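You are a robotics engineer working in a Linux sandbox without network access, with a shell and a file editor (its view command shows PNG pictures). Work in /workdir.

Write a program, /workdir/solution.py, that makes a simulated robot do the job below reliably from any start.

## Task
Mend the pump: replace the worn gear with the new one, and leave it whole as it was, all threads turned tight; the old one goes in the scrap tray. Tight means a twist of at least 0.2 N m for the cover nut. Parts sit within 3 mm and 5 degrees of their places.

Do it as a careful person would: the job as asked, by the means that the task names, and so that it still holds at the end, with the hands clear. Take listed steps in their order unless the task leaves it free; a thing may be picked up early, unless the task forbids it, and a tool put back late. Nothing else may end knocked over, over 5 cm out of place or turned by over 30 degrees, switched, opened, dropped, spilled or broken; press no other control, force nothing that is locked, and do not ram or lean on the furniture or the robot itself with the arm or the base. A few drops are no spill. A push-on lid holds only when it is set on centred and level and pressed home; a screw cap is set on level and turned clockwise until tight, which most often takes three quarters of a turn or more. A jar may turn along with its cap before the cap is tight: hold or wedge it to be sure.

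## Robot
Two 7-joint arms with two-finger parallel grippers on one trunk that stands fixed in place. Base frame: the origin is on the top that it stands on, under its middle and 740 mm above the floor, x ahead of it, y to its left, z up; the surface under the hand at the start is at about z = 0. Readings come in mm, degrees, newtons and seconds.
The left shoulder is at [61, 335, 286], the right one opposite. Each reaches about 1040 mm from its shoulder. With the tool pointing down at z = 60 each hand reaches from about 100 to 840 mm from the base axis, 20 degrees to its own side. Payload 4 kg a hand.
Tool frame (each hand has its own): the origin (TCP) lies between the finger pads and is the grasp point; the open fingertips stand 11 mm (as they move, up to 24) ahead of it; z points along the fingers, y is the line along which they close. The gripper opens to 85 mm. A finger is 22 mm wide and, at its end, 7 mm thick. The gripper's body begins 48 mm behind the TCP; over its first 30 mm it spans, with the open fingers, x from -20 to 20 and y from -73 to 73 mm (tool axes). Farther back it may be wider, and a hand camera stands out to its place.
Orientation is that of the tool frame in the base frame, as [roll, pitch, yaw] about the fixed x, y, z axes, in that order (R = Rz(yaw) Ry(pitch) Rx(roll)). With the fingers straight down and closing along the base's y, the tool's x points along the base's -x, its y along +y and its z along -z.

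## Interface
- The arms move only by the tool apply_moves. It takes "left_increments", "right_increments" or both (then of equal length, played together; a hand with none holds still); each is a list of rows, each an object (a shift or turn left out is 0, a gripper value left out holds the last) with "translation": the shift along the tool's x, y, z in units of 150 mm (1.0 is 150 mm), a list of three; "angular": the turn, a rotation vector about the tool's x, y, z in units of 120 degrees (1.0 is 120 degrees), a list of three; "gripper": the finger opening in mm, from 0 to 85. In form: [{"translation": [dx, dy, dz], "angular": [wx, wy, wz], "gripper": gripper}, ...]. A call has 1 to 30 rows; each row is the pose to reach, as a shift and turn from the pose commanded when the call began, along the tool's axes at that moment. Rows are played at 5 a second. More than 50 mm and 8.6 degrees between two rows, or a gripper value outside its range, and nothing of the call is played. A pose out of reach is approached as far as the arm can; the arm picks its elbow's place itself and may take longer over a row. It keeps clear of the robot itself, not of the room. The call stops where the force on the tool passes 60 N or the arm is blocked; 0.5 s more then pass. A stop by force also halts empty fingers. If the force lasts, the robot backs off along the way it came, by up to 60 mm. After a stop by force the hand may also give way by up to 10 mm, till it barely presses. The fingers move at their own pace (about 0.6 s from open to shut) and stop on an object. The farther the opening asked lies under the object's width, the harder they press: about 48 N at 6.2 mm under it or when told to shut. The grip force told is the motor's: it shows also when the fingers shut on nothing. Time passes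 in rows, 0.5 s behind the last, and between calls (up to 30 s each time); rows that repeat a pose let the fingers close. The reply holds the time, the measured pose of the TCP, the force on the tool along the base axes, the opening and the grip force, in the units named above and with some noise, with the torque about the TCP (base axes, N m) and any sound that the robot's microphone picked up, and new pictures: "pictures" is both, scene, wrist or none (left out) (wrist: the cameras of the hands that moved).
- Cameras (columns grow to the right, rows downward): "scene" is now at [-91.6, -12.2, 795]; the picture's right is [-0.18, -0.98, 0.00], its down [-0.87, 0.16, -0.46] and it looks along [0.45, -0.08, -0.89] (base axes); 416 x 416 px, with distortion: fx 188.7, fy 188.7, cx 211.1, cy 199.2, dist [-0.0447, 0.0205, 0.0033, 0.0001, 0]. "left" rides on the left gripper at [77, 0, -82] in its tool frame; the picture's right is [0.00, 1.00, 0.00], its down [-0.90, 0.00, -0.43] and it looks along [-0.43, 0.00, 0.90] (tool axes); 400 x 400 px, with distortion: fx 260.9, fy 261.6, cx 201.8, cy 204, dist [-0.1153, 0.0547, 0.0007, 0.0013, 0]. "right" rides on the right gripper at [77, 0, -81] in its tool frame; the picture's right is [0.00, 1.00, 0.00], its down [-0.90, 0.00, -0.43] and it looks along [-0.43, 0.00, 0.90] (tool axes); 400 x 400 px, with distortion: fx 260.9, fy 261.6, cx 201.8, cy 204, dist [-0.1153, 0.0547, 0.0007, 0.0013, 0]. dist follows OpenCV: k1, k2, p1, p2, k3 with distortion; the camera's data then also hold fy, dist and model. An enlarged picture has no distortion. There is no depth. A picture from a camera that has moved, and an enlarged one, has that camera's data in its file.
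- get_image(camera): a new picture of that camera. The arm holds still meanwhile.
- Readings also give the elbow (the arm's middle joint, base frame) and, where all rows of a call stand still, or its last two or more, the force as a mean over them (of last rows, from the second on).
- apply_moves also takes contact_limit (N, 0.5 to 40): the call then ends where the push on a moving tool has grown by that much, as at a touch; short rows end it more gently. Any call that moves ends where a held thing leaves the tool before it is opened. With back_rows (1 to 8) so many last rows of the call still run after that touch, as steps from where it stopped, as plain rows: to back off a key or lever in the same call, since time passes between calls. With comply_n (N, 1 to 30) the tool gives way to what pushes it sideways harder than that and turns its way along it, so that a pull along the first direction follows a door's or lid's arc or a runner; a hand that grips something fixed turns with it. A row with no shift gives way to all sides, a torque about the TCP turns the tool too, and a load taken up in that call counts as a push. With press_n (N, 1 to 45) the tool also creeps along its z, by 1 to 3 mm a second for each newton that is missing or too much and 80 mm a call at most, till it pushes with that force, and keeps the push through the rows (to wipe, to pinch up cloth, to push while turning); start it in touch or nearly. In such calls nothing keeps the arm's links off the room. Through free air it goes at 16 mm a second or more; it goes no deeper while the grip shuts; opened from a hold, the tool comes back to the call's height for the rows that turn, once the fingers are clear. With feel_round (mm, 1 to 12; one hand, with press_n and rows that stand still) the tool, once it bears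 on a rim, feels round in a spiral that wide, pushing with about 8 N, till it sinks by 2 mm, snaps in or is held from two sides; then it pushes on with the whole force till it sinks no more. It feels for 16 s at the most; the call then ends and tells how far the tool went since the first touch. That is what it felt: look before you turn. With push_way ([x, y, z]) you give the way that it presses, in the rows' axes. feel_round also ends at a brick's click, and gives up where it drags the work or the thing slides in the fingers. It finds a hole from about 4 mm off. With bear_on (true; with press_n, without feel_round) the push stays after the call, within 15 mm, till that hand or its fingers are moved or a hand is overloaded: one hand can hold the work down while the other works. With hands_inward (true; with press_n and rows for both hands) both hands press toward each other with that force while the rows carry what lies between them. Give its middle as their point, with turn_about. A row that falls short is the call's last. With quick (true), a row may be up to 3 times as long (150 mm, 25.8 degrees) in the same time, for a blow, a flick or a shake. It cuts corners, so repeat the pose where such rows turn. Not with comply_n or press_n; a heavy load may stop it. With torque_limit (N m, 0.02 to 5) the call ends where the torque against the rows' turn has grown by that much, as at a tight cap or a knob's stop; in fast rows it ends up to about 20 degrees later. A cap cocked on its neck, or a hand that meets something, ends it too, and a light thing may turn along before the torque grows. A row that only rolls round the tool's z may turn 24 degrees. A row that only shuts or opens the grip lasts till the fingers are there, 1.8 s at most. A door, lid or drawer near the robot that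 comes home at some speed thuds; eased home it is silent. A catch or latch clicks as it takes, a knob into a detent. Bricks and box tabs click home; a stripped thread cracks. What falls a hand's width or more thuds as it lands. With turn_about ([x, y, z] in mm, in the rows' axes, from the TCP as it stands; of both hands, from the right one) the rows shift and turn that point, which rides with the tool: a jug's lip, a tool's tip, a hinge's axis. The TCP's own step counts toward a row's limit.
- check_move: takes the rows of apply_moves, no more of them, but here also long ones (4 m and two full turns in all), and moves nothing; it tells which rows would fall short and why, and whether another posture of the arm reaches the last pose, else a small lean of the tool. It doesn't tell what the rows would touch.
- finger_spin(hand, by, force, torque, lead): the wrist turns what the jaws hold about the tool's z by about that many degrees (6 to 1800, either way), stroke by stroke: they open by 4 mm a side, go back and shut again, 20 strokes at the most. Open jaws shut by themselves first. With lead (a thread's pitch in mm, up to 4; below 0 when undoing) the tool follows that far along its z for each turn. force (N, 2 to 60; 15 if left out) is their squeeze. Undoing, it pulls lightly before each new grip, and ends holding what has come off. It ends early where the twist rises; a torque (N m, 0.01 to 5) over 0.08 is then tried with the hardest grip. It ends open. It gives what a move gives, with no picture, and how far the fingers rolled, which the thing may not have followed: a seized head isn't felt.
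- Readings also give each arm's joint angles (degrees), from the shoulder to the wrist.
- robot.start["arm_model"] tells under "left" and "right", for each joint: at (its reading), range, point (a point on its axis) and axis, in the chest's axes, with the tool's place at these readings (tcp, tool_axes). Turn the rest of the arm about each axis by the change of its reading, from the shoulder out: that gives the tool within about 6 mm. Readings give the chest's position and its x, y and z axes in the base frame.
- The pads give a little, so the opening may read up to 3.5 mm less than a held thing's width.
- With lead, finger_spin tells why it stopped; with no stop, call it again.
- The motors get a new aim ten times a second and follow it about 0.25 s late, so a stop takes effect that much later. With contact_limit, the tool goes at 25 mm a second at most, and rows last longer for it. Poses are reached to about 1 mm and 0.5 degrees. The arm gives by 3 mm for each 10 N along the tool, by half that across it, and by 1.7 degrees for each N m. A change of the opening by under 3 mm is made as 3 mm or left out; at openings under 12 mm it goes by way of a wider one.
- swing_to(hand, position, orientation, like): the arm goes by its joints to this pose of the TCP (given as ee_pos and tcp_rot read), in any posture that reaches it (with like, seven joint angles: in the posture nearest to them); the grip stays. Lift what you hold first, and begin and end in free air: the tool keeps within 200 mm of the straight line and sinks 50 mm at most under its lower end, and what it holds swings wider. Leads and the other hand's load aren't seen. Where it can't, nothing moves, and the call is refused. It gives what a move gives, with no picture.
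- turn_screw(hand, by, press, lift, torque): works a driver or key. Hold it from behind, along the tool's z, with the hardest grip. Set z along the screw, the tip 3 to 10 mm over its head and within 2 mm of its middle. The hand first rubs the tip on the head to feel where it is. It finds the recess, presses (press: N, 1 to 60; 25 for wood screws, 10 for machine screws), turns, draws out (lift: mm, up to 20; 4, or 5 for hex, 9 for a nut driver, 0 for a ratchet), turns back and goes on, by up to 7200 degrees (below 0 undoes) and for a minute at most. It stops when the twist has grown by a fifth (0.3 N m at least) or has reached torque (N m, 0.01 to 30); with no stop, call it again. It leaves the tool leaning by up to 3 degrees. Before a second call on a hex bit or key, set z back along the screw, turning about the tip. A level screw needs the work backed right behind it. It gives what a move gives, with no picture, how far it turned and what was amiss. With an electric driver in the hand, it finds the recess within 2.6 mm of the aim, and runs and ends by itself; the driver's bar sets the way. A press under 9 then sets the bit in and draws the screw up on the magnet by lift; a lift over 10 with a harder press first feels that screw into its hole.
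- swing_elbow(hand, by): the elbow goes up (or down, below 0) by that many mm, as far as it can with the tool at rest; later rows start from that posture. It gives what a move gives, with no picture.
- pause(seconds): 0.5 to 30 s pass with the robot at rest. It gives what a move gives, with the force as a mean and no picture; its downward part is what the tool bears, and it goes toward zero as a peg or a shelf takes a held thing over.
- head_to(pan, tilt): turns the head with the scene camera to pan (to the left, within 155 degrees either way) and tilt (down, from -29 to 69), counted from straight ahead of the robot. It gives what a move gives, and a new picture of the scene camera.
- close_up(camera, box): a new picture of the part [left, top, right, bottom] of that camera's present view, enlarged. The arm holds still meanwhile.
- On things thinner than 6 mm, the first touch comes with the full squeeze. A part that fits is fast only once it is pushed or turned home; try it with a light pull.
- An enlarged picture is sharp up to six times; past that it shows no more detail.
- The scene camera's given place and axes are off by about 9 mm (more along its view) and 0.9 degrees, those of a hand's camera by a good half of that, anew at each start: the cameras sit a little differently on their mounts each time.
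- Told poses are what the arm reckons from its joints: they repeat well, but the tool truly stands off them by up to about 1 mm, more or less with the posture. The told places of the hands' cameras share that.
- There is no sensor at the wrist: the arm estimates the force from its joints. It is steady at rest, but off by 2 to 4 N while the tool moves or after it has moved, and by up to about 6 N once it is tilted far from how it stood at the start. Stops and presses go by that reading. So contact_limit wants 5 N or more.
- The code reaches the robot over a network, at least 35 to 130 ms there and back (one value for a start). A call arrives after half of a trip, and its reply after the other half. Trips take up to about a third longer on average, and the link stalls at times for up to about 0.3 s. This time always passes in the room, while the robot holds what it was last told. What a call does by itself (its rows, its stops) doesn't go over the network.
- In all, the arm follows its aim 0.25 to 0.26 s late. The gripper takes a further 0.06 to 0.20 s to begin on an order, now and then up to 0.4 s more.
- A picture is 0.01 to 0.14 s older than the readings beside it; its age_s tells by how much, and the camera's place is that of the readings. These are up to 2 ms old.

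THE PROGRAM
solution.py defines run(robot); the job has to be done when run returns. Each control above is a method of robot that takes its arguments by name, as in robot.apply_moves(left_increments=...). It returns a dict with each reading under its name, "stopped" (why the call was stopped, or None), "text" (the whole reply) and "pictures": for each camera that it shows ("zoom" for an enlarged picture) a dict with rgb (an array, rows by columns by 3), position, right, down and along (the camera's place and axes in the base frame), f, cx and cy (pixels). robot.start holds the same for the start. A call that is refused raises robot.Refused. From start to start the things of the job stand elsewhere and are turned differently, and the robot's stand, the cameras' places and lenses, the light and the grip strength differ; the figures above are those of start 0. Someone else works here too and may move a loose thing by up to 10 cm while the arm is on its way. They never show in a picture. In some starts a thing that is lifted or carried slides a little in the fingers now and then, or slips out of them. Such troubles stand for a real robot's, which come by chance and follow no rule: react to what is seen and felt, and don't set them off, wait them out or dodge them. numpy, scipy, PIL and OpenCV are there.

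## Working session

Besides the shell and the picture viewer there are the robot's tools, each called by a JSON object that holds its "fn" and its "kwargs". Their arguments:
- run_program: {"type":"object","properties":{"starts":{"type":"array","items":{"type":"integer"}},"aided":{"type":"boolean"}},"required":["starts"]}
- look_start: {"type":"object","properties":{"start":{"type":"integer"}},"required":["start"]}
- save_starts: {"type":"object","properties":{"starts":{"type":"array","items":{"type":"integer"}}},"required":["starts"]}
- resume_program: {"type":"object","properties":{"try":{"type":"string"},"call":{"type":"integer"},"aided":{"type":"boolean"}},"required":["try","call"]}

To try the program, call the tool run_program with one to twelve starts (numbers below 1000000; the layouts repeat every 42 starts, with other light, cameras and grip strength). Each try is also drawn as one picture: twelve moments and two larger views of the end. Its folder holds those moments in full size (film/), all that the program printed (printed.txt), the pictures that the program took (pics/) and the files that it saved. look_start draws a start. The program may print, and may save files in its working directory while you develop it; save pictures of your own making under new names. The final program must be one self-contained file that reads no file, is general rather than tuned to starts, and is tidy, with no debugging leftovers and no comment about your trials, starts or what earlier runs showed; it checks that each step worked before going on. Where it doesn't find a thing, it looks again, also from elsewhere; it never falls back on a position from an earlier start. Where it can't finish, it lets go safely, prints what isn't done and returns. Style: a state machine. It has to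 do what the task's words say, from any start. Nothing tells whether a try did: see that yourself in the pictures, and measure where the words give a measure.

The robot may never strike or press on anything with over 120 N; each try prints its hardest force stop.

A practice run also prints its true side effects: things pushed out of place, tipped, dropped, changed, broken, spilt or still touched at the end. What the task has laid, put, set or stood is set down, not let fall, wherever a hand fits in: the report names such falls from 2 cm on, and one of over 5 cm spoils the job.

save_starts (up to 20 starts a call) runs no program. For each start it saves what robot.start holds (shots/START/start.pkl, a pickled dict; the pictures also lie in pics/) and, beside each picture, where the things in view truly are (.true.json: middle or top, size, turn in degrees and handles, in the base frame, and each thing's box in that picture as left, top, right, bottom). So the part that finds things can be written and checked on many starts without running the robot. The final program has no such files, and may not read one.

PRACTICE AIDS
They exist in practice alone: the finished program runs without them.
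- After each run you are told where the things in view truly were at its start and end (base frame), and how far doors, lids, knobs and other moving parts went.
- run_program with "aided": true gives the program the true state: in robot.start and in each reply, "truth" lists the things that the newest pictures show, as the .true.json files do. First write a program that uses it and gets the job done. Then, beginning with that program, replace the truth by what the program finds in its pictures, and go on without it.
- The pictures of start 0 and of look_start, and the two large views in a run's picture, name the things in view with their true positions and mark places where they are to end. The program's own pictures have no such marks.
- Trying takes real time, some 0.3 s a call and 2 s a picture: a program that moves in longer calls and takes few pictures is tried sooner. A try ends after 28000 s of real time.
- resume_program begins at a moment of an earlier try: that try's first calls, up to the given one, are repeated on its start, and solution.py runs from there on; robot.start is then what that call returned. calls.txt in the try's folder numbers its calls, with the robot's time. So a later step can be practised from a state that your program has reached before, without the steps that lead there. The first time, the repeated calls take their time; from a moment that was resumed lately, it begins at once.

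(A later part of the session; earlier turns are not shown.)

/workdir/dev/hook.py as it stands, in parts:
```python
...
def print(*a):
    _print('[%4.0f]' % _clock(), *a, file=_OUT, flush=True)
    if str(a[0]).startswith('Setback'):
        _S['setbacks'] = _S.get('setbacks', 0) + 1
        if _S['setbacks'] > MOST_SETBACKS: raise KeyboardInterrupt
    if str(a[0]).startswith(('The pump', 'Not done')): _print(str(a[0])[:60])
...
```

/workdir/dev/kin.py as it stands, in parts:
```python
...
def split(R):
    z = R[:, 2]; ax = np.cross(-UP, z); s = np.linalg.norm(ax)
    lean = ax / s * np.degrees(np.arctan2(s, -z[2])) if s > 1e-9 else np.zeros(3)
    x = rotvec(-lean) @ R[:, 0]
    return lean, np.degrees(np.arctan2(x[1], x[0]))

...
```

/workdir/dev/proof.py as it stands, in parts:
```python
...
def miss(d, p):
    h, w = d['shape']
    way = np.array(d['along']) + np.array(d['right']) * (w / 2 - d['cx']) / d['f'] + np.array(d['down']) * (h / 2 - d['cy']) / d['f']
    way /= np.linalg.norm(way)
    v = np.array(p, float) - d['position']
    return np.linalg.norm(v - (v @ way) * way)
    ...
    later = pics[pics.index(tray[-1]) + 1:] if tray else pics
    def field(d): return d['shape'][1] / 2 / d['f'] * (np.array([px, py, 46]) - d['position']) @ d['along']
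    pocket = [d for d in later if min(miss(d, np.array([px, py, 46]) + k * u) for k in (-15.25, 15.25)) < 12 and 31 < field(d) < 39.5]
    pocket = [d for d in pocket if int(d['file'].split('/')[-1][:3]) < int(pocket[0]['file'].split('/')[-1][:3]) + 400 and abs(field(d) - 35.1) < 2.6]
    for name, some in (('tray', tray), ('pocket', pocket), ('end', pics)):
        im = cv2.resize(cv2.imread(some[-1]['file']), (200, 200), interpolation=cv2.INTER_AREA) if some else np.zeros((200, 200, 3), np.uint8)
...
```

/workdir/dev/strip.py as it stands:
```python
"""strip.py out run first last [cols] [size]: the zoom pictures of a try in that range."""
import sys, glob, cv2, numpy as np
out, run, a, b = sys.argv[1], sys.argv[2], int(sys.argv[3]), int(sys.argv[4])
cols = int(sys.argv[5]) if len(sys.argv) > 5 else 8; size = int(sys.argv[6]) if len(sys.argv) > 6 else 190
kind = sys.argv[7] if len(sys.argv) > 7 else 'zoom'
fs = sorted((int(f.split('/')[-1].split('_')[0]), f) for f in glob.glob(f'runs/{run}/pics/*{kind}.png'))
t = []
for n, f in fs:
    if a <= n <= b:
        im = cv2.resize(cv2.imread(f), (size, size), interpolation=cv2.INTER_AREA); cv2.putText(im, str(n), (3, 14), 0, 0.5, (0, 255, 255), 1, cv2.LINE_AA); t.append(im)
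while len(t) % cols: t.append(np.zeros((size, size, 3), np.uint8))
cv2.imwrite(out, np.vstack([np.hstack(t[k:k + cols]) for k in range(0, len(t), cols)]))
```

View /tmp/p.png

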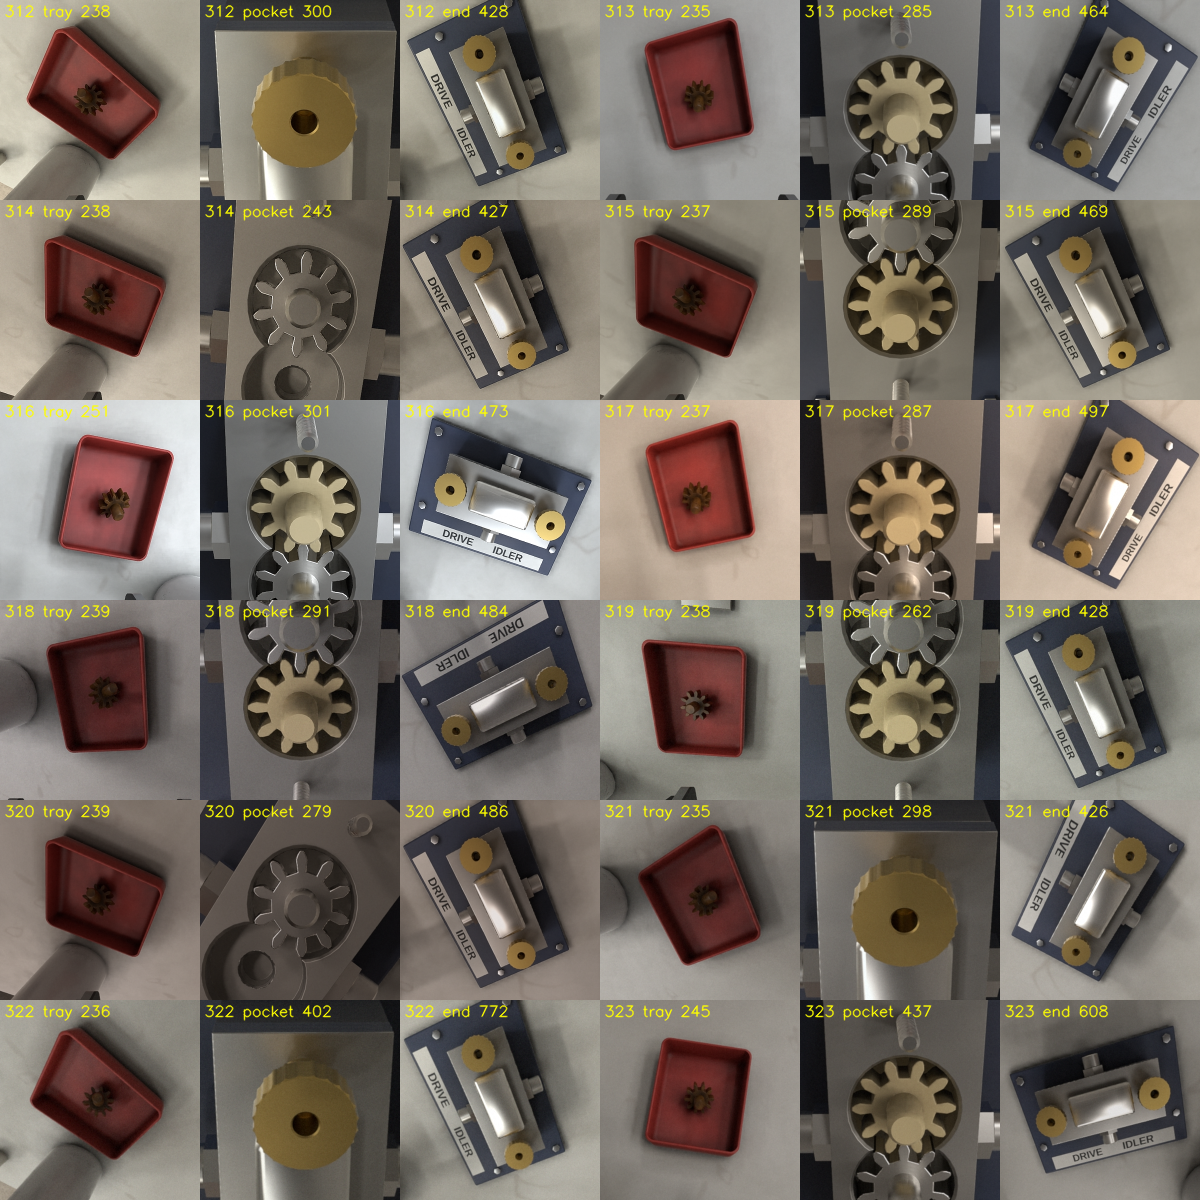

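{"fn": "run_program", "kwargs": {"starts": [324,325,326,327,328,329,330,331,332,333,334,335]}}

```text
start 324: the program ran to its end; ended at 724 s after 424 calls; force stops 0; side effects: none; picture: runs/034_start324/film.png
truly, at the start (base frame, mm): new gear middle [118.0, 126.0, 22.0], turned 108.0 degrees; pump cover middle [213.0, -110.0, 62.0], turned -90.0 degrees; cover nut middle [213.0, -64.0, 73.0], turned -90.0 degrees; cover nut middle [213.0, -156.0, 73.0], turned -90.0 degrees; scrap tray top [203.0, -450.0, 4.0], turned -90.0 degrees; leaflet middle [559.0, -203.0, 133.0], turned -90.0 degrees; scrap tray middle [203.0, -450.0, 15.0], turned -90.0 degrees
truly, at the end (base frame, mm): pump cover middle [213.0, -110.0, 62.0], turned -90.0 degrees; cover nut middle [213.0, -64.0, 73.0], turned 58.0 degrees; cover nut middle [213.0, -156.0, 73.0], turned -57.0 degrees; worn gear middle [201.0, -447.0, 23.0], turned -104.0 degrees; scrap tray top [203.0, -452.0, 4.0], turned -90.0 degrees; leaflet middle [559.0, -203.0, 133.0], turned -90.0 degrees; gear holder middle [178.0, 220.0, 9.0], turned -90.0 degrees
The pump is mended.

start 325: the program ran to its end; ended at 676 s after 385 calls; force stops 0; side effects: none; picture: runs/034_start325/film.png
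truly, at the start (base frame, mm): new gear middle [240.0, 242.0, 22.0], turned -104.0 degrees; pump cover middle [263.0, 90.0, 62.0], turned -90.0 degrees; cover nut middle [263.0, 136.0, 73.0], turned -90.0 degrees; cover nut middle [263.0, 44.0, 73.0], turned -90.0 degrees; scrap tray top [253.0, -250.0, 4.0], turned -90.0 degrees; leaflet middle [605.0, 176.0, 133.0], turned -91.0 degrees; scrap tray middle [253.0, -250.0, 15.0], turned -90.0 degrees; gear holder middle [228.0, 420.0, 9.0], turned -90.0 degrees
truly, at the end (base frame, mm): pump cover middle [263.0, 91.0, 62.0], turned -90.0 degrees; cover nut middle [263.0, 136.0, 73.0], turned 56.0 degrees; cover nut middle [263.0, 44.0, 73.0], turned 79.0 degrees; worn gear middle [264.0, -246.0, 23.0], turned -97.0 degrees; scrap tray top [253.0, -250.0, 4.0], turned -90.0 degrees; leaflet middle [605.0, 176.0, 133.0], turned -91.0 degrees; scrap tray middle [253.0, -250.0, 15.0], turned -90.0 degrees; long roller middle [23.0, -170.0, 23.0], turned -98.0 degrees
The pump is mended.

start 326: the program ran to its end; ended at 667 s after 385 calls; force stops 0; side effects: none; picture: runs/034_start326/film.png
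truly, at the start (base frame, mm): new gear middle [148.0, 72.0, 22.0], turned -103.0 degrees; pump cover middle [263.0, 140.0, 62.0], turned -90.0 degrees; cover nut middle [263.0, 186.0, 73.0], turned -90.0 degrees; cover nut middle [263.0, 94.0, 73.0], turned -90.0 degrees; scrap tray top [253.0, -200.0, 4.0], turned -90.0 degrees; leaflet middle [559.0, 145.0, 133.0], turned -93.0 degrees; scrap tray middle [253.0, -200.0, 15.0], turned -90.0 degrees; gear holder middle [228.0, 470.0, 9.0], turned -90.0 degrees
truly, at the end (base frame, mm): pump cover middle [263.0, 140.0, 62.0], turned -90.0 degrees; cover nut middle [263.0, 186.0, 73.0], turned 77.0 degrees; cover nut middle [263.0, 94.0, 73.0], turned 69.0 degrees; worn gear middle [249.0, -201.0, 26.0], turned -97.0 degrees; scrap tray top [253.0, -200.0, 4.0], turned -90.0 degrees; leaflet middle [559.0, 145.0, 133.0], turned -93.0 degrees; scrap tray middle [253.0, -200.0, 15.0], turned -90.0 degrees; long roller middle [23.0, -120.0, 23.0], turned -98.0 degrees
The pump is mended.

start 327: the program ran to its end; ended at 644 s after 384 calls; force stops 0; side effects: none; picture: runs/034_start327/film.png
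truly, at the start (base frame, mm): new gear middle [119.0, 116.0, 22.0], turned 9.0 degrees; pump cover middle [263.0, 90.0, 62.0], turned -90.0 degrees; cover nut middle [263.0, 136.0, 73.0], turned -90.0 degrees; cover nut middle [263.0, 44.0, 73.0], turned -90.0 degrees; scrap tray top [253.0, -250.0, 4.0], turned -90.0 degrees; leaflet middle [543.0, 67.0, 133.0], turned -91.0 degrees; scrap tray middle [253.0, -250.0, 15.0], turned -90.0 degrees
truly, at the end (base frame, mm): pump cover middle [263.0, 91.0, 62.0], turned -90.0 degrees; cover nut middle [263.0, 136.0, 73.0], turned 52.0 degrees; cover nut middle [263.0, 44.0, 73.0], turned 81.0 degrees; worn gear middle [262.0, -247.0, 23.0], turned -98.0 degrees; scrap tray top [253.0, -250.0, 4.0], turned -90.0 degrees; leaflet middle [543.0, 67.0, 133.0], turned -91.0 degrees; scrap tray middle [253.0, -250.0, 15.0], turned -90.0 degrees; long roller middle [23.0, -170.0, 23.0], turned -98.0 degrees; gear holder middle [228.0, 420.0, 9.0], turned -90.0 degrees
The pump is mended.

start 328: the program ran to its end; ended at 637 s after 380 calls; force stops 0; side effects: none; picture: runs/034_start328/film.png
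truly, at the start (base frame, mm): new gear middle [280.0, -45.0, 22.0], turned -138.0 degrees; pump cover middle [510.0, -87.0, 62.0], turned 0.0 degrees; cover nut middle [464.0, -87.0, 73.0], turned 0.0 degrees; cover nut middle [556.0, -87.0, 73.0], turned 0.0 degrees; scrap tray top [850.0, -97.0, 4.0], turned 0.0 degrees; leaflet middle [500.0, 194.0, 133.0], turned -20.0 degrees; long roller middle [770.0, -327.0, 23.0], turned -8.0 degrees
truly, at the end (base frame, mm): pump cover middle [511.0, -87.0, 62.0], turned 0.0 degrees; cover nut middle [464.0, -87.0, 73.0], turned 153.0 degrees; cover nut middle [556.0, -87.0, 73.0], turned 96.0 degrees; scrap tray top [851.0, -97.0, 4.0], turned 0.0 degrees; leaflet middle [500.0, 194.0, 133.0], turned -20.0 degrees; gear holder middle [180.0, -122.0, 9.0], turned 0.0 degrees
The pump is mended.

start 329: the program ran to its end; ended at 752 s after 437 calls; force stops 0; side effects: none; picture: runs/034_start329/film.png
truly, at the start (base frame, mm): new gear middle [176.0, 265.0, 22.0], turned 98.0 degrees; pump cover middle [213.0, 90.0, 62.0], turned -90.0 degrees; cover nut middle [213.0, 136.0, 73.0], turned -90.0 degrees; cover nut middle [213.0, 44.0, 73.0], turned -90.0 degrees; scrap tray top [203.0, -250.0, 4.0], turned -90.0 degrees; leaflet middle [545.0, -32.0, 133.0], turned -79.0 degrees; gear holder middle [178.0, 420.0, 9.0], turned -90.0 degrees
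truly, at the end (base frame, mm): pump cover middle [213.0, 91.0, 62.0], turned -90.0 degrees; cover nut middle [213.0, 136.0, 73.0], turned 45.0 degrees; cover nut middle [213.0, 44.0, 73.0], turned 87.0 degrees; worn gear middle [210.0, -247.0, 23.0], turned -125.0 degrees; scrap tray top [203.0, -250.0, 4.0], turned -90.0 degrees; leaflet middle [545.0, -32.0, 133.0], turned -79.0 degrees; scrap tray middle [203.0, -250.0, 15.0], turned -90.0 degrees; long roller middle [-27.0, -170.0, 23.0], turned -98.0 degrees
Setback while putting the new gear in: the fingers shut at 0 mm, not at 12 mm.
The pump is mended.

start 330: the program ran to its end; ended at 666 s after 382 calls; force stops 0; side effects: none; picture: runs/034_start330/film.png
truly, at the start (base frame, mm): new gear middle [124.0, 186.0, 22.0], turned -92.0 degrees; pump cover middle [263.0, 140.0, 62.0], turned -90.0 degrees; cover nut middle [263.0, 186.0, 73.0], turned -90.0 degrees; cover nut middle [263.0, 94.0, 73.0], turned -90.0 degrees; scrap tray top [253.0, -200.0, 4.0], turned -90.0 degrees; leaflet middle [571.0, 78.0, 133.0], turned -92.0 degrees; scrap tray middle [253.0, -200.0, 15.0], turned -90.0 degrees; gear holder middle [228.0, 470.0, 9.0], turned -90.0 degrees
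truly, at the end (base frame, mm): pump cover middle [263.0, 140.0, 62.0], turned -90.0 degrees; cover nut middle [263.0, 186.0, 73.0], turned 78.0 degrees; cover nut middle [263.0, 94.0, 73.0], turned -172.0 degrees; worn gear middle [250.0, -201.0, 26.0], turned -98.0 degrees; scrap tray top [253.0, -200.0, 4.0], turned -90.0 degrees; leaflet middle [571.0, 78.0, 133.0], turned -92.0 degrees; scrap tray middle [253.0, -200.0, 15.0], turned -90.0 degrees; long roller middle [23.0, -120.0, 23.0], turned -98.0 degrees
The pump is mended.

start 331: the program ran to its end; ended at 670 s after 383 calls; force stops 0; side effects: none; picture: runs/034_start331/film.png
truly, at the start (base frame, mm): new gear middle [103.0, 188.0, 22.0], turned -81.0 degrees; pump cover middle [263.0, 140.0, 62.0], turned -90.0 degrees; cover nut middle [263.0, 186.0, 73.0], turned -90.0 degrees; cover nut middle [263.0, 94.0, 73.0], turned -90.0 degrees; scrap tray top [253.0, -200.0, 4.0], turned -90.0 degrees; leaflet middle [542.0, 106.0, 133.0], turned -106.0 degrees; gear holder middle [228.0, 470.0, 9.0], turned -90.0 degrees; scrap tray middle [253.0, -200.0, 15.0], turned -90.0 degrees
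truly, at the end (base frame, mm): pump cover middle [263.0, 140.0, 62.0], turned -90.0 degrees; cover nut middle [263.0, 186.0, 73.0], turned 55.0 degrees; cover nut middle [263.0, 94.0, 73.0], turned 76.0 degrees; worn gear middle [251.0, -202.0, 26.0], turned -98.0 degrees; scrap tray top [253.0, -200.0, 4.0], turned -90.0 degrees; leaflet middle [542.0, 106.0, 133.0], turned -106.0 degrees; scrap tray middle [253.0, -200.0, 15.0], turned -90.0 degrees; long roller middle [23.0, -120.0, 23.0], turned -98.0 degrees
The pump is mended.

start 332: the program ran to its end; ended at 708 s after 460 calls; force stops 0; side effects: none; picture: runs/034_start332/film.png
truly, at the start (base frame, mm): new gear middle [219.0, -238.0, 22.0], turned -58.0 degrees; pump cover middle [510.0, -87.0, 62.0], turned 0.0 degrees; cover nut middle [464.0, -87.0, 73.0], turned 0.0 degrees; cover nut middle [556.0, -87.0, 73.0], turned 0.0 degrees; scrap tray top [850.0, -97.0, 4.0], turned 0.0 degrees; leaflet middle [621.0, 177.0, 133.0], turned -7.0 degrees
truly, at the end (base frame, mm): pump cover middle [511.0, -87.0, 62.0], turned 0.0 degrees; cover nut middle [464.0, -87.0, 73.0], turned 157.0 degrees; cover nut middle [556.0, -87.0, 73.0], turned 150.0 degrees; scrap tray top [850.0, -97.0, 4.0], turned 0.0 degrees; leaflet middle [621.0, 177.0, 133.0], turned -7.0 degrees; gear holder middle [180.0, -122.0, 9.0], turned 0.0 degrees
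Setback while putting the new gear in: the fingers shut at 0 mm, not at 12 mm.
The pump is mended.

start 333: the program ran to its end; ended at 722 s after 408 calls; force stops 0; side effects: none; picture: runs/034_start333/film.png
truly, at the start (base frame, mm): new gear middle [77.0, -212.0, 22.0], turned -35.0 degrees; pump cover middle [510.0, -87.0, 62.0], turned 0.0 degrees; cover nut middle [464.0, -87.0, 73.0], turned 0.0 degrees; cover nut middle [556.0, -87.0, 73.0], turned 0.0 degrees; scrap tray top [850.0, -97.0, 4.0], turned 0.0 degrees; leaflet middle [415.0, 249.0, 133.0], turned -11.0 degrees; gear holder middle [180.0, -122.0, 9.0], turned 0.0 degrees
truly, at the end (base frame, mm): pump cover middle [511.0, -87.0, 62.0], turned 0.0 degrees; cover nut middle [464.0, -87.0, 73.0], turned 138.0 degrees; cover nut middle [556.0, -87.0, 73.0], turned 119.0 degrees; scrap tray top [851.0, -97.0, 4.0], turned 0.0 degrees; leaflet middle [415.0, 249.0, 133.0], turned -11.0 degrees; gear holder middle [180.0, -122.0, 9.0], turned 0.0 degrees; long roller middle [770.0, -327.0, 23.0], turned -8.0 degrees
The pump is mended.

start 334: the program ran to its end; ended at 673 s after 384 calls; force stops 0; side effects: none; picture: runs/034_start334/film.png
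truly, at the start (base frame, mm): new gear middle [177.0, 319.0, 22.0], turned -95.0 degrees; pump cover middle [213.0, 90.0, 62.0], turned -90.0 degrees; cover nut middle [213.0, 136.0, 73.0], turned -90.0 degrees; cover nut middle [213.0, 44.0, 73.0], turned -90.0 degrees; scrap tray top [203.0, -250.0, 4.0], turned -90.0 degrees; leaflet middle [518.0, 28.0, 133.0], turned -85.0 degrees; gear holder middle [178.0, 420.0, 9.0], turned -90.0 degrees; scrap tray middle [203.0, -250.0, 15.0], turned -90.0 degrees
truly, at the end (base frame, mm): pump cover middle [213.0, 90.0, 62.0], turned -90.0 degrees; cover nut middle [213.0, 136.0, 73.0], turned 58.0 degrees; cover nut middle [213.0, 44.0, 73.0], turned -17.0 degrees; worn gear middle [213.0, -245.0, 23.0], turned -94.0 degrees; scrap tray top [203.0, -250.0, 4.0], turned -90.0 degrees; leaflet middle [518.0, 28.0, 133.0], turned -85.0 degrees; scrap tray middle [203.0, -250.0, 15.0], turned -90.0 degrees
The pump is mended.

start 335: the program ran to its end; ended at 761 s after 480 calls; force stops 0; side effects: none; picture: runs/034_start335/film.png
truly, at the start (base frame, mm): new gear middle [203.0, 281.0, 16.0], turned 155.0 degrees; pump cover middle [263.0, 140.0, 62.0], turned -90.0 degrees; cover nut middle [263.0, 186.0, 73.0], turned -90.0 degrees; cover nut middle [263.0, 94.0, 73.0], turned -90.0 degrees; scrap tray top [253.0, -200.0, 4.0], turned -90.0 degrees; leaflet middle [575.0, 86.0, 133.0], turned -107.0 degrees; gear holder middle [228.0, 470.0, 9.0], turned -90.0 degrees; scrap tray middle [253.0, -200.0, 15.0], turned -90.0 degrees
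truly, at the end (base frame, mm): new gear middle [263.0, 125.0, 47.0], turned -144.0 degrees; pump cover middle [264.0, 140.0, 62.0], turned -90.0 degrees; cover nut middle [263.0, 186.0, 73.0], turned 82.0 degrees; cover nut middle [263.0, 94.0, 73.0], turned 67.0 degrees; worn gear middle [251.0, -202.0, 26.0], turned -99.0 degrees; scrap tray top [253.0, -200.0, 4.0], turned -90.0 degrees; leaflet middle [575.0, 86.0, 133.0], turned -107.0 degrees; scrap tray middle [253.0, -200.0, 15.0], turned -90.0 degrees; long roller middle [23.0, -120.0, 23.0], turned -98.0 degrees; gear holder middle [228.0, 470.0, 9.0], turned -90.0 degrees
The pump is mended.
```

```bash
cd /workdir && python - <<'EOF'
import re
s=open('dev/proof.py').read()
a=s.index("    def field(d)"); b=s.index("    for name, some")
s=s[:a]+"    pocket = [d for d in later if 234 < d['position'][2] < 243 and min(miss(d, np.array([px, py, 46]) + k * u) for k in (-15.25, 15.25)) < 14 and d['shape'][1] / 2 / d['f'] < 0.25]\n"+s[b:]
open('dev/proof.py','w').write(s)
EOF
python dev/proof.py /tmp/p.png 033 312:213,40,-90,203,-300 314:213,-10,-90,203,-350 320:213,-10,-90,203,-350 321:213,-60,-90,203,-400 322:213,40,-90,203,-300
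python dev/proof.py /tmp/q.png 034 324:213,-110,-90,203,-450 325:263,90,-90,253,-250 326:263,140,-90,253,-200 327:263,90,-90,253,-250 328:510,-87,0,852,-97 329:213,90,-90,203,-250 330:263,140,-90,253,-200 331:263,140,-90,253,-200 332:510,-87,0,852,-97 333:510,-87,0,852,-97 334:213,90,-90,203,-250 335:263,140,-90,253,-200
```

```text
(no output)
```

View /tmp/p.png

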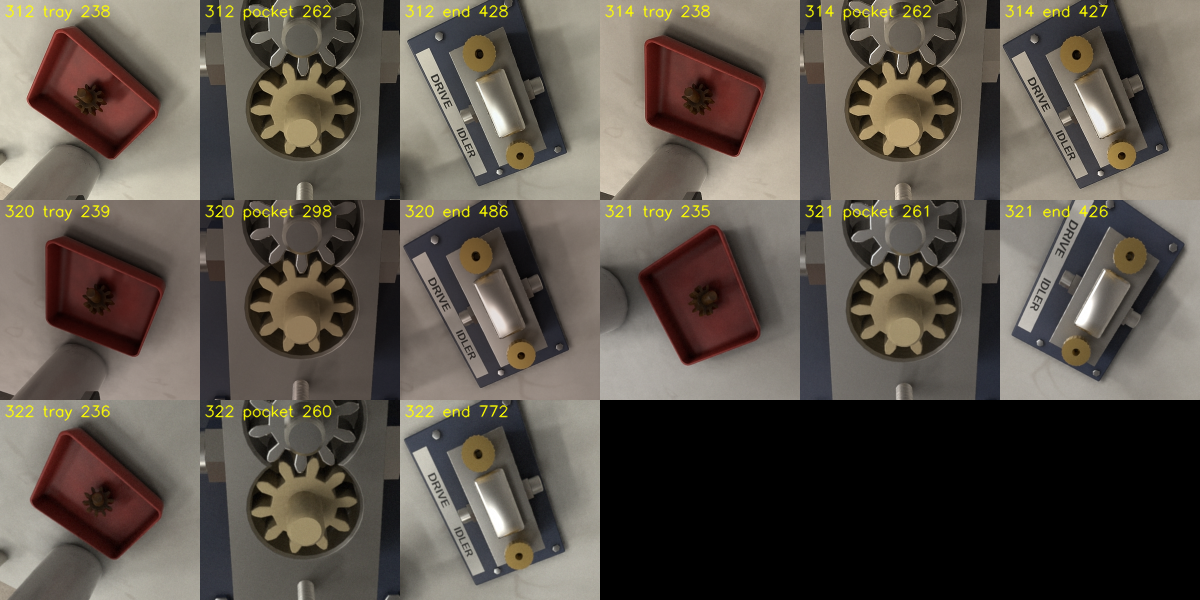

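View /tmp/q.png

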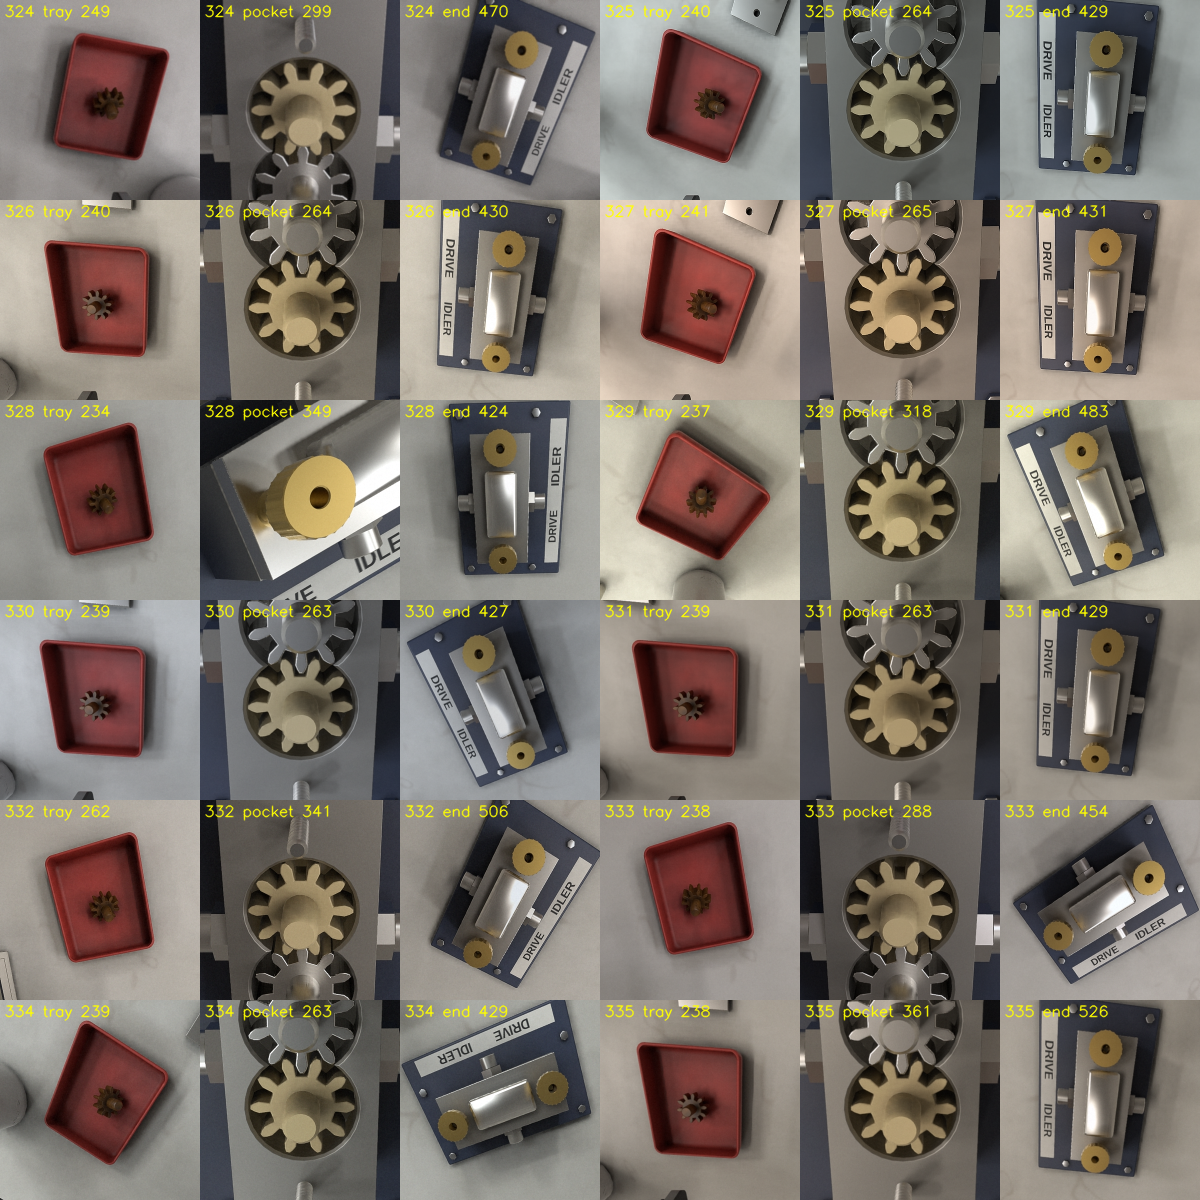

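```bash
cd /workdir && python dev/strip.py /tmp/a.png 034_start328 238 264 5 200
```

```text
(no output)
```

View /tmp/a.png

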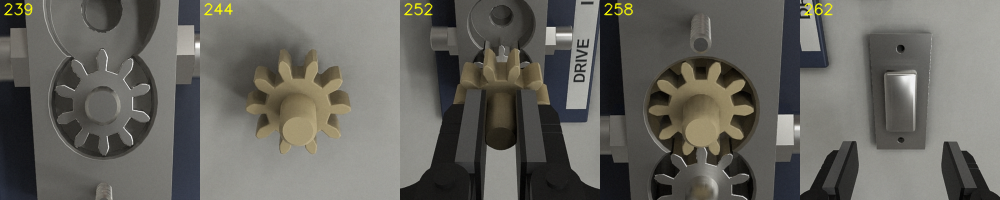

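{"fn": "run_program", "kwargs": {"starts": [336,337,338,339,340,341,58211,140377,403918,561234,777001,912345]}}

```text
start 336: the program ran to its end; ended at 776 s after 471 calls; force stops 0; side effects: none; picture: runs/035_start336/film.png
truly, at the start (base frame, mm): new gear middle [189.0, 233.0, 22.0], turned 177.0 degrees; pump cover middle [213.0, 90.0, 62.0], turned -90.0 degrees; cover nut middle [213.0, 136.0, 73.0], turned -90.0 degrees; cover nut middle [213.0, 44.0, 73.0], turned -90.0 degrees; scrap tray top [203.0, -250.0, 4.0], turned -90.0 degrees; leaflet middle [600.0, -35.0, 133.0], turned -96.0 degrees; scrap tray middle [203.0, -250.0, 15.0], turned -90.0 degrees; gear holder middle [178.0, 420.0, 9.0], turned -90.0 degrees
truly, at the end (base frame, mm): pump cover middle [213.0, 91.0, 62.0], turned -90.0 degrees; cover nut middle [213.0, 136.0, 73.0], turned 44.0 degrees; cover nut middle [213.0, 44.0, 73.0], turned 150.0 degrees; worn gear middle [213.0, -246.0, 23.0], turned -94.0 degrees; scrap tray top [203.0, -250.0, 4.0], turned -90.0 degrees; scrap tray middle [203.0, -250.0, 15.0], turned -90.0 degrees; long roller middle [-27.0, -170.0, 23.0], turned -98.0 degrees
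Setback while laying the cover nuts aside: the cover nut left the fingers.
Setback while putting the cover nuts on: the cover nut left the fingers.
The pump is mended.

start 337: the program ran to its end; ended at 705 s after 440 calls; force stops 0; side effects: none; picture: runs/035_start337/film.png
truly, at the start (base frame, mm): new gear middle [207.0, -137.0, 16.0], turned 61.0 degrees; pump cover middle [510.0, -87.0, 62.0], turned 0.0 degrees; cover nut middle [464.0, -87.0, 73.0], turned 0.0 degrees; cover nut middle [556.0, -87.0, 73.0], turned 0.0 degrees; scrap tray top [850.0, -97.0, 4.0], turned 0.0 degrees; leaflet middle [532.0, 301.0, 133.0], turned -3.0 degrees; long roller middle [770.0, -327.0, 23.0], turned -8.0 degrees; gear holder middle [247.0, -208.0, 9.0], turned -34.0 degrees
truly, at the end (base frame, mm): pump cover middle [511.0, -87.0, 62.0], turned 0.0 degrees; cover nut middle [464.0, -87.0, 73.0], turned 141.0 degrees; cover nut middle [556.0, -87.0, 73.0], turned 90.0 degrees; worn gear middle [848.0, -91.0, 23.0], turned 19.0 degrees; scrap tray top [851.0, -97.0, 4.0], turned 0.0 degrees; leaflet middle [532.0, 301.0, 133.0], turned -3.0 degrees; gear holder middle [247.0, -208.0, 9.0], turned -34.0 degrees; long roller middle [770.0, -327.0, 23.0], turned -8.0 degrees
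The pump is mended.

start 338: the program ran to its end; ended at 735 s after 475 calls; force stops 0; side effects: none; picture: runs/035_start338/film.png
truly, at the start (base frame, mm): new gear middle [281.0, 280.0, 22.0], turned 129.0 degrees; pump cover middle [213.0, 90.0, 62.0], turned -90.0 degrees; cover nut middle [213.0, 136.0, 73.0], turned -90.0 degrees; cover nut middle [213.0, 44.0, 73.0], turned -90.0 degrees; scrap tray top [203.0, -250.0, 4.0], turned -90.0 degrees; leaflet middle [566.0, 207.0, 133.0], turned -98.0 degrees; gear holder middle [178.0, 420.0, 9.0], turned -90.0 degrees; scrap tray middle [203.0, -250.0, 15.0], turned -90.0 degrees
truly, at the end (base frame, mm): pump cover middle [213.0, 91.0, 62.0], turned -90.0 degrees; cover nut middle [213.0, 136.0, 73.0], turned 46.0 degrees; cover nut middle [213.0, 44.0, 73.0], turned 63.0 degrees; worn gear middle [211.0, -247.0, 23.0], turned -94.0 degrees; scrap tray top [203.0, -250.0, 4.0], turned -90.0 degrees; leaflet middle [566.0, 207.0, 133.0], turned -98.0 degrees; gear holder middle [178.0, 420.0, 9.0], turned -90.0 degrees; long roller middle [-27.0, -170.0, 23.0], turned -98.0 degrees
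Setback while putting the new gear in: the fingers shut at 0 mm, not at 12 mm.
Setback while putting the new gear in: the new gear left the fingers.
Setback while putting the cover nuts on: the cover nut left the fingers.
The pump is mended.

start 339: the program ran to its end; ended at 671 s after 402 calls; force stops 0; side effects: none; picture: runs/035_start339/film.png
truly, at the start (base frame, mm): new gear middle [311.0, 238.0, 22.0], turned -165.0 degrees; pump cover middle [213.0, 90.0, 62.0], turned -90.0 degrees; cover nut middle [213.0, 136.0, 73.0], turned -90.0 degrees; cover nut middle [213.0, 44.0, 73.0], turned -90.0 degrees; scrap tray top [203.0, -250.0, 4.0], turned -90.0 degrees; leaflet middle [574.0, 115.0, 133.0], turned -86.0 degrees; gear holder middle [178.0, 420.0, 9.0], turned -90.0 degrees; scrap tray middle [203.0, -250.0, 15.0], turned -90.0 degrees
truly, at the end (base frame, mm): new gear middle [213.0, 75.0, 47.0], turned -180.0 degrees; pump cover middle [213.0, 90.0, 62.0], turned -90.0 degrees; cover nut middle [213.0, 136.0, 73.0], turned 17.0 degrees; cover nut middle [213.0, 44.0, 73.0], turned 58.0 degrees; worn gear middle [213.0, -246.0, 23.0], turned -92.0 degrees; scrap tray top [203.0, -250.0, 4.0], turned -90.0 degrees; leaflet middle [574.0, 115.0, 133.0], turned -86.0 degrees; scrap tray middle [203.0, -250.0, 15.0], turned -90.0 degrees; long roller middle [-27.0, -170.0, 23.0], turned -98.0 degrees
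Setback while putting the cover nuts on: the fingers shut at 0 mm, not at 26 mm.
The pump is mended.

start 340: the program ran to its end; ended at 809 s after 493 calls; force stops 0; side effects: none; picture: runs/035_start340/film.png
truly, at the start (base frame, mm): new gear middle [267.0, 284.0, 22.0], turned -166.0 degrees; pump cover middle [213.0, -10.0, 62.0], turned -90.0 degrees; cover nut middle [213.0, 36.0, 73.0], turned -90.0 degrees; cover nut middle [213.0, -56.0, 73.0], turned -90.0 degrees; scrap tray top [203.0, -350.0, 4.0], turned -90.0 degrees; leaflet middle [598.0, -112.0, 133.0], turned -87.0 degrees; scrap tray middle [203.0, -350.0, 15.0], turned -90.0 degrees
truly, at the end (base frame, mm): new gear middle [213.0, -25.0, 47.0], turned -179.0 degrees; pump cover middle [213.0, -9.0, 62.0], turned -90.0 degrees; cover nut middle [213.0, 36.0, 73.0], turned 158.0 degrees; cover nut middle [213.0, -56.0, 73.0], turned 39.0 degrees; worn gear middle [212.0, -347.0, 23.0], turned -147.0 degrees; scrap tray top [203.0, -350.0, 4.0], turned -90.0 degrees; leaflet middle [598.0, -112.0, 133.0], turned -87.0 degrees; scrap tray middle [203.0, -350.0, 15.0], turned -90.0 degrees
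Setback while putting the cover nuts on: the cover nut left the fingers.
Setback while putting the cover nuts on: the cover nut left the fingers.
The pump is mended.

start 341: the program ran to its end; ended at 710 s after 407 calls; force stops 0; side effects: none; picture: runs/035_start341/film.png
truly, at the start (base frame, mm): new gear middle [96.0, -200.0, 22.0], turned -29.0 degrees; pump cover middle [510.0, -87.0, 62.0], turned 0.0 degrees; cover nut middle [464.0, -87.0, 73.0], turned 0.0 degrees; cover nut middle [556.0, -87.0, 73.0], turned 0.0 degrees; scrap tray top [850.0, -97.0, 4.0], turned 0.0 degrees; leaflet middle [463.0, 214.0, 133.0], turned -1.0 degrees; gear holder middle [180.0, -122.0, 9.0], turned 0.0 degrees
truly, at the end (base frame, mm): pump cover middle [511.0, -87.0, 62.0], turned 0.0 degrees; cover nut middle [464.0, -87.0, 73.0], turned 137.0 degrees; cover nut middle [556.0, -87.0, 73.0], turned 106.0 degrees; worn gear middle [842.0, -100.0, 23.0], turned -3.0 degrees; scrap tray top [850.0, -97.0, 4.0], turned 0.0 degrees; leaflet middle [463.0, 214.0, 133.0], turned -1.0 degrees; gear holder middle [180.0, -122.0, 9.0], turned 0.0 degrees
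The pump is mended.

start 58211: the program ran to its end; ended at 762 s after 458 calls; force stops 0; side effects: none; picture: runs/035_start58211/film.png
truly, at the start (base frame, mm): new gear middle [203.0, 281.0, 16.0], turned 155.0 degrees; pump cover middle [263.0, 140.0, 62.0], turned -90.0 degrees; cover nut middle [263.0, 186.0, 73.0], turned -90.0 degrees; cover nut middle [263.0, 94.0, 73.0], turned -90.0 degrees; scrap tray top [253.0, -200.0, 4.0], turned -90.0 degrees; leaflet middle [575.0, 86.0, 133.0], turned -107.0 degrees; scrap tray middle [253.0, -200.0, 15.0], turned -90.0 degrees; gear holder middle [228.0, 470.0, 9.0], turned -90.0 degrees; long roller middle [23.0, -120.0, 23.0], turned -98.0 degrees
truly, at the end (base frame, mm): new gear middle [263.0, 125.0, 47.0], turned 144.0 degrees; pump cover middle [263.0, 140.0, 62.0], turned -90.0 degrees; cover nut middle [263.0, 186.0, 73.0], turned 78.0 degrees; cover nut middle [263.0, 94.0, 73.0], turned 75.0 degrees; worn gear middle [251.0, -201.0, 26.0], turned -98.0 degrees; scrap tray top [253.0, -200.0, 4.0], turned -90.0 degrees; leaflet middle [575.0, 86.0, 133.0], turned -107.0 degrees; long roller middle [23.0, -120.0, 23.0], turned -98.0 degrees; scrap tray middle [253.0, -200.0, 15.0], turned -90.0 degrees
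The pump is mended.

start 140377: the program ran to its end; ended at 688 s after 422 calls; force stops 0; side effects: none; picture: runs/035_start140377/film.png
truly, at the start (base frame, mm): new gear middle [212.0, 148.0, 22.0], turned -104.0 degrees; pump cover middle [213.0, -60.0, 62.0], turned -90.0 degrees; cover nut middle [213.0, -14.0, 73.0], turned -90.0 degrees; cover nut middle [213.0, -106.0, 73.0], turned -90.0 degrees; scrap tray top [203.0, -400.0, 4.0], turned -90.0 degrees; leaflet middle [557.0, -184.0, 133.0], turned -71.0 degrees; scrap tray middle [203.0, -400.0, 15.0], turned -90.0 degrees
truly, at the end (base frame, mm): pump cover middle [213.0, -60.0, 62.0], turned -90.0 degrees; cover nut middle [213.0, -14.0, 73.0], turned 53.0 degrees; cover nut middle [213.0, -106.0, 73.0], turned 33.0 degrees; worn gear middle [210.0, -397.0, 23.0], turned -156.0 degrees; scrap tray top [203.0, -400.0, 4.0], turned -90.0 degrees; gear holder middle [178.0, 270.0, 9.0], turned -90.0 degrees; long roller middle [-27.0, -320.0, 23.0], turned -98.0 degrees
Setback while laying the cover nuts aside: the cover nut left the fingers.
Setback while taking the cover off: the cover does not come off.
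The pump is mended.

start 403918: the program ran to its end; ended at 663 s after 382 calls; force stops 0; side effects: none; picture: runs/035_start403918/film.png
truly, at the start (base frame, mm): new gear middle [267.0, 284.0, 22.0], turned -166.0 degrees; pump cover middle [213.0, -10.0, 62.0], turned -90.0 degrees; cover nut middle [213.0, 36.0, 73.0], turned -90.0 degrees; cover nut middle [213.0, -56.0, 73.0], turned -90.0 degrees; scrap tray top [203.0, -350.0, 4.0], turned -90.0 degrees; leaflet middle [598.0, -112.0, 133.0], turned -87.0 degrees; gear holder middle [178.0, 320.0, 9.0], turned -90.0 degrees; scrap tray middle [203.0, -350.0, 15.0], turned -90.0 degrees
truly, at the end (base frame, mm): new gear middle [213.0, -25.0, 47.0], turned -180.0 degrees; pump cover middle [213.0, -10.0, 62.0], turned -90.0 degrees; cover nut middle [213.0, 36.0, 73.0], turned 47.0 degrees; cover nut middle [213.0, -56.0, 73.0], turned 90.0 degrees; worn gear middle [210.0, -352.0, 23.0], turned -129.0 degrees; scrap tray top [203.0, -350.0, 4.0], turned -90.0 degrees; long roller middle [-27.0, -270.0, 23.0], turned -98.0 degrees; scrap tray middle [203.0, -350.0, 15.0], turned -90.0 degrees
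The pump is mended.

start 561234: the program ran to its end; ended at 694 s after 413 calls; force stops 0; side effects: none; picture: runs/035_start561234/film.png
truly, at the start (base frame, mm): new gear middle [118.0, 126.0, 22.0], turned 108.0 degrees; pump cover middle [213.0, -110.0, 62.0], turned -90.0 degrees; cover nut middle [213.0, -64.0, 73.0], turned -90.0 degrees; cover nut middle [213.0, -156.0, 73.0], turned -90.0 degrees; leaflet middle [559.0, -203.0, 133.0], turned -90.0 degrees; scrap tray middle [203.0, -450.0, 15.0], turned -90.0 degrees
truly, at the end (base frame, mm): pump cover middle [213.0, -111.0, 62.0], turned -90.0 degrees; cover nut middle [213.0, -64.0, 73.0], turned 50.0 degrees; cover nut middle [213.0, -156.0, 73.0], turned 14.0 degrees; worn gear middle [200.0, -441.0, 23.0], turned -102.0 degrees; scrap tray top [203.0, -451.0, 4.0], turned -90.0 degrees; leaflet middle [559.0, -203.0, 133.0], turned -90.0 degrees; gear holder middle [178.0, 220.0, 9.0], turned -90.0 degrees
The pump is mended.

start 777001: the program ran to its end; ended at 742 s after 425 calls; force stops 0; side effects: none; picture: runs/035_start777001/film.png
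truly, at the start (base frame, mm): new gear middle [207.0, -137.0, 16.0], turned 61.0 degrees; pump cover middle [510.0, -87.0, 62.0], turned 0.0 degrees; cover nut middle [464.0, -87.0, 73.0], turned 0.0 degrees; cover nut middle [556.0, -87.0, 73.0], turned 0.0 degrees; scrap tray top [850.0, -97.0, 4.0], turned 0.0 degrees; leaflet middle [532.0, 300.0, 133.0], turned -3.0 degrees; gear holder middle [247.0, -208.0, 9.0], turned -34.0 degrees; long roller middle [770.0, -327.0, 23.0], turned -8.0 degrees
truly, at the end (base frame, mm): pump cover middle [511.0, -87.0, 62.0], turned 0.0 degrees; cover nut middle [464.0, -87.0, 73.0], turned 130.0 degrees; cover nut middle [556.0, -87.0, 73.0], turned 32.0 degrees; worn gear middle [840.0, -99.0, 23.0], turned -8.0 degrees; scrap tray top [851.0, -97.0, 4.0], turned 0.0 degrees; leaflet middle [532.0, 300.0, 133.0], turned -3.0 degrees; gear holder middle [247.0, -208.0, 9.0], turned -34.0 degrees; long roller middle [770.0, -327.0, 23.0], turned -8.0 degrees
The pump is mended.

start 912345: the program ran to its end; ended at 735 s after 412 calls; force stops 0; side effects: none; picture: runs/035_start912345/film.png
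truly, at the start (base frame, mm): new gear middle [325.0, 342.0, 22.0], turned -24.0 degrees; pump cover middle [213.0, -10.0, 62.0], turned -90.0 degrees; cover nut middle [213.0, 36.0, 73.0], turned -90.0 degrees; cover nut middle [213.0, -56.0, 73.0], turned -90.0 degrees; scrap tray top [203.0, -350.0, 4.0], turned -90.0 degrees; leaflet middle [572.0, -91.0, 133.0], turned -101.0 degrees; scrap tray middle [203.0, -350.0, 15.0], turned -90.0 degrees; gear holder middle [178.0, 320.0, 9.0], turned -90.0 degrees
truly, at the end (base frame, mm): pump cover middle [213.0, -9.0, 62.0], turned -90.0 degrees; cover nut middle [213.0, 36.0, 73.0], turned 77.0 degrees; cover nut middle [213.0, -56.0, 73.0], turned 98.0 degrees; worn gear middle [211.0, -344.0, 23.0], turned -140.0 degrees; scrap tray top [203.0, -350.0, 4.0], turned -90.0 degrees; leaflet middle [572.0, -91.0, 133.0], turned -101.0 degrees; scrap tray middle [203.0, -350.0, 15.0], turned -90.0 degrees
The pump is mended.
```

```bash
cd /workdir; python - <<'EOF'
L=[l.split() for l in open('/workdir/runs/035_start140377/calls.txt')]
for i,l in enumerate(L):
    if l[-1]=='pause' and L[i-1][-1]!='pause':
        print(' | '.join(f"{x[0]} {x[1]} {x[-1][:5]}" for x in L[i-10:i+5]))
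EOF
python dev/strip.py /tmp/a.png 035_start140377 60 290 7 200
python dev/proof.py /tmp/q.png 035 336:213,90,-90,203,-250 337:510,-87,0,852,-97 338:213,90,-90,203,-250 339:213,90,-90,203,-250 340:213,-10,-90,203,-350 341:510,-87,0,852,-97 58211:263,140,-90,253,-200 140377:213,-60,-90,203,-400 403918:213,-10,-90,203,-350 561234:213,-110,-90,203,-450 777001:510,-87,0,852,-97 912345:213,-10,-90,203,-350
```

```text
125 259.9 apply | 126 261.1 apply | 127 262.1 apply | 128 263.4 apply | 129 264.2 apply | 130 265.3 apply | 131 267.2 apply | 132 267.9 apply | 133 268.5 check | 134 271.0 apply | 135 272.1 pause | 136 273.1 pause | 137 274.3 apply | 138 275.0 apply | 139 275.3 check
152 285.8 apply | 153 285.8 get_i | 154 285.9 check | 155 287.9 apply | 156 287.9 get_i | 157 288.0 close | 158 288.8 apply | 159 291.2 apply | 160 292.8 apply | 161 294.0 apply | 162 295.1 pause | 163 296.1 pause | 164 298.0 apply | 165 298.7 apply | 166 299.3 check
```

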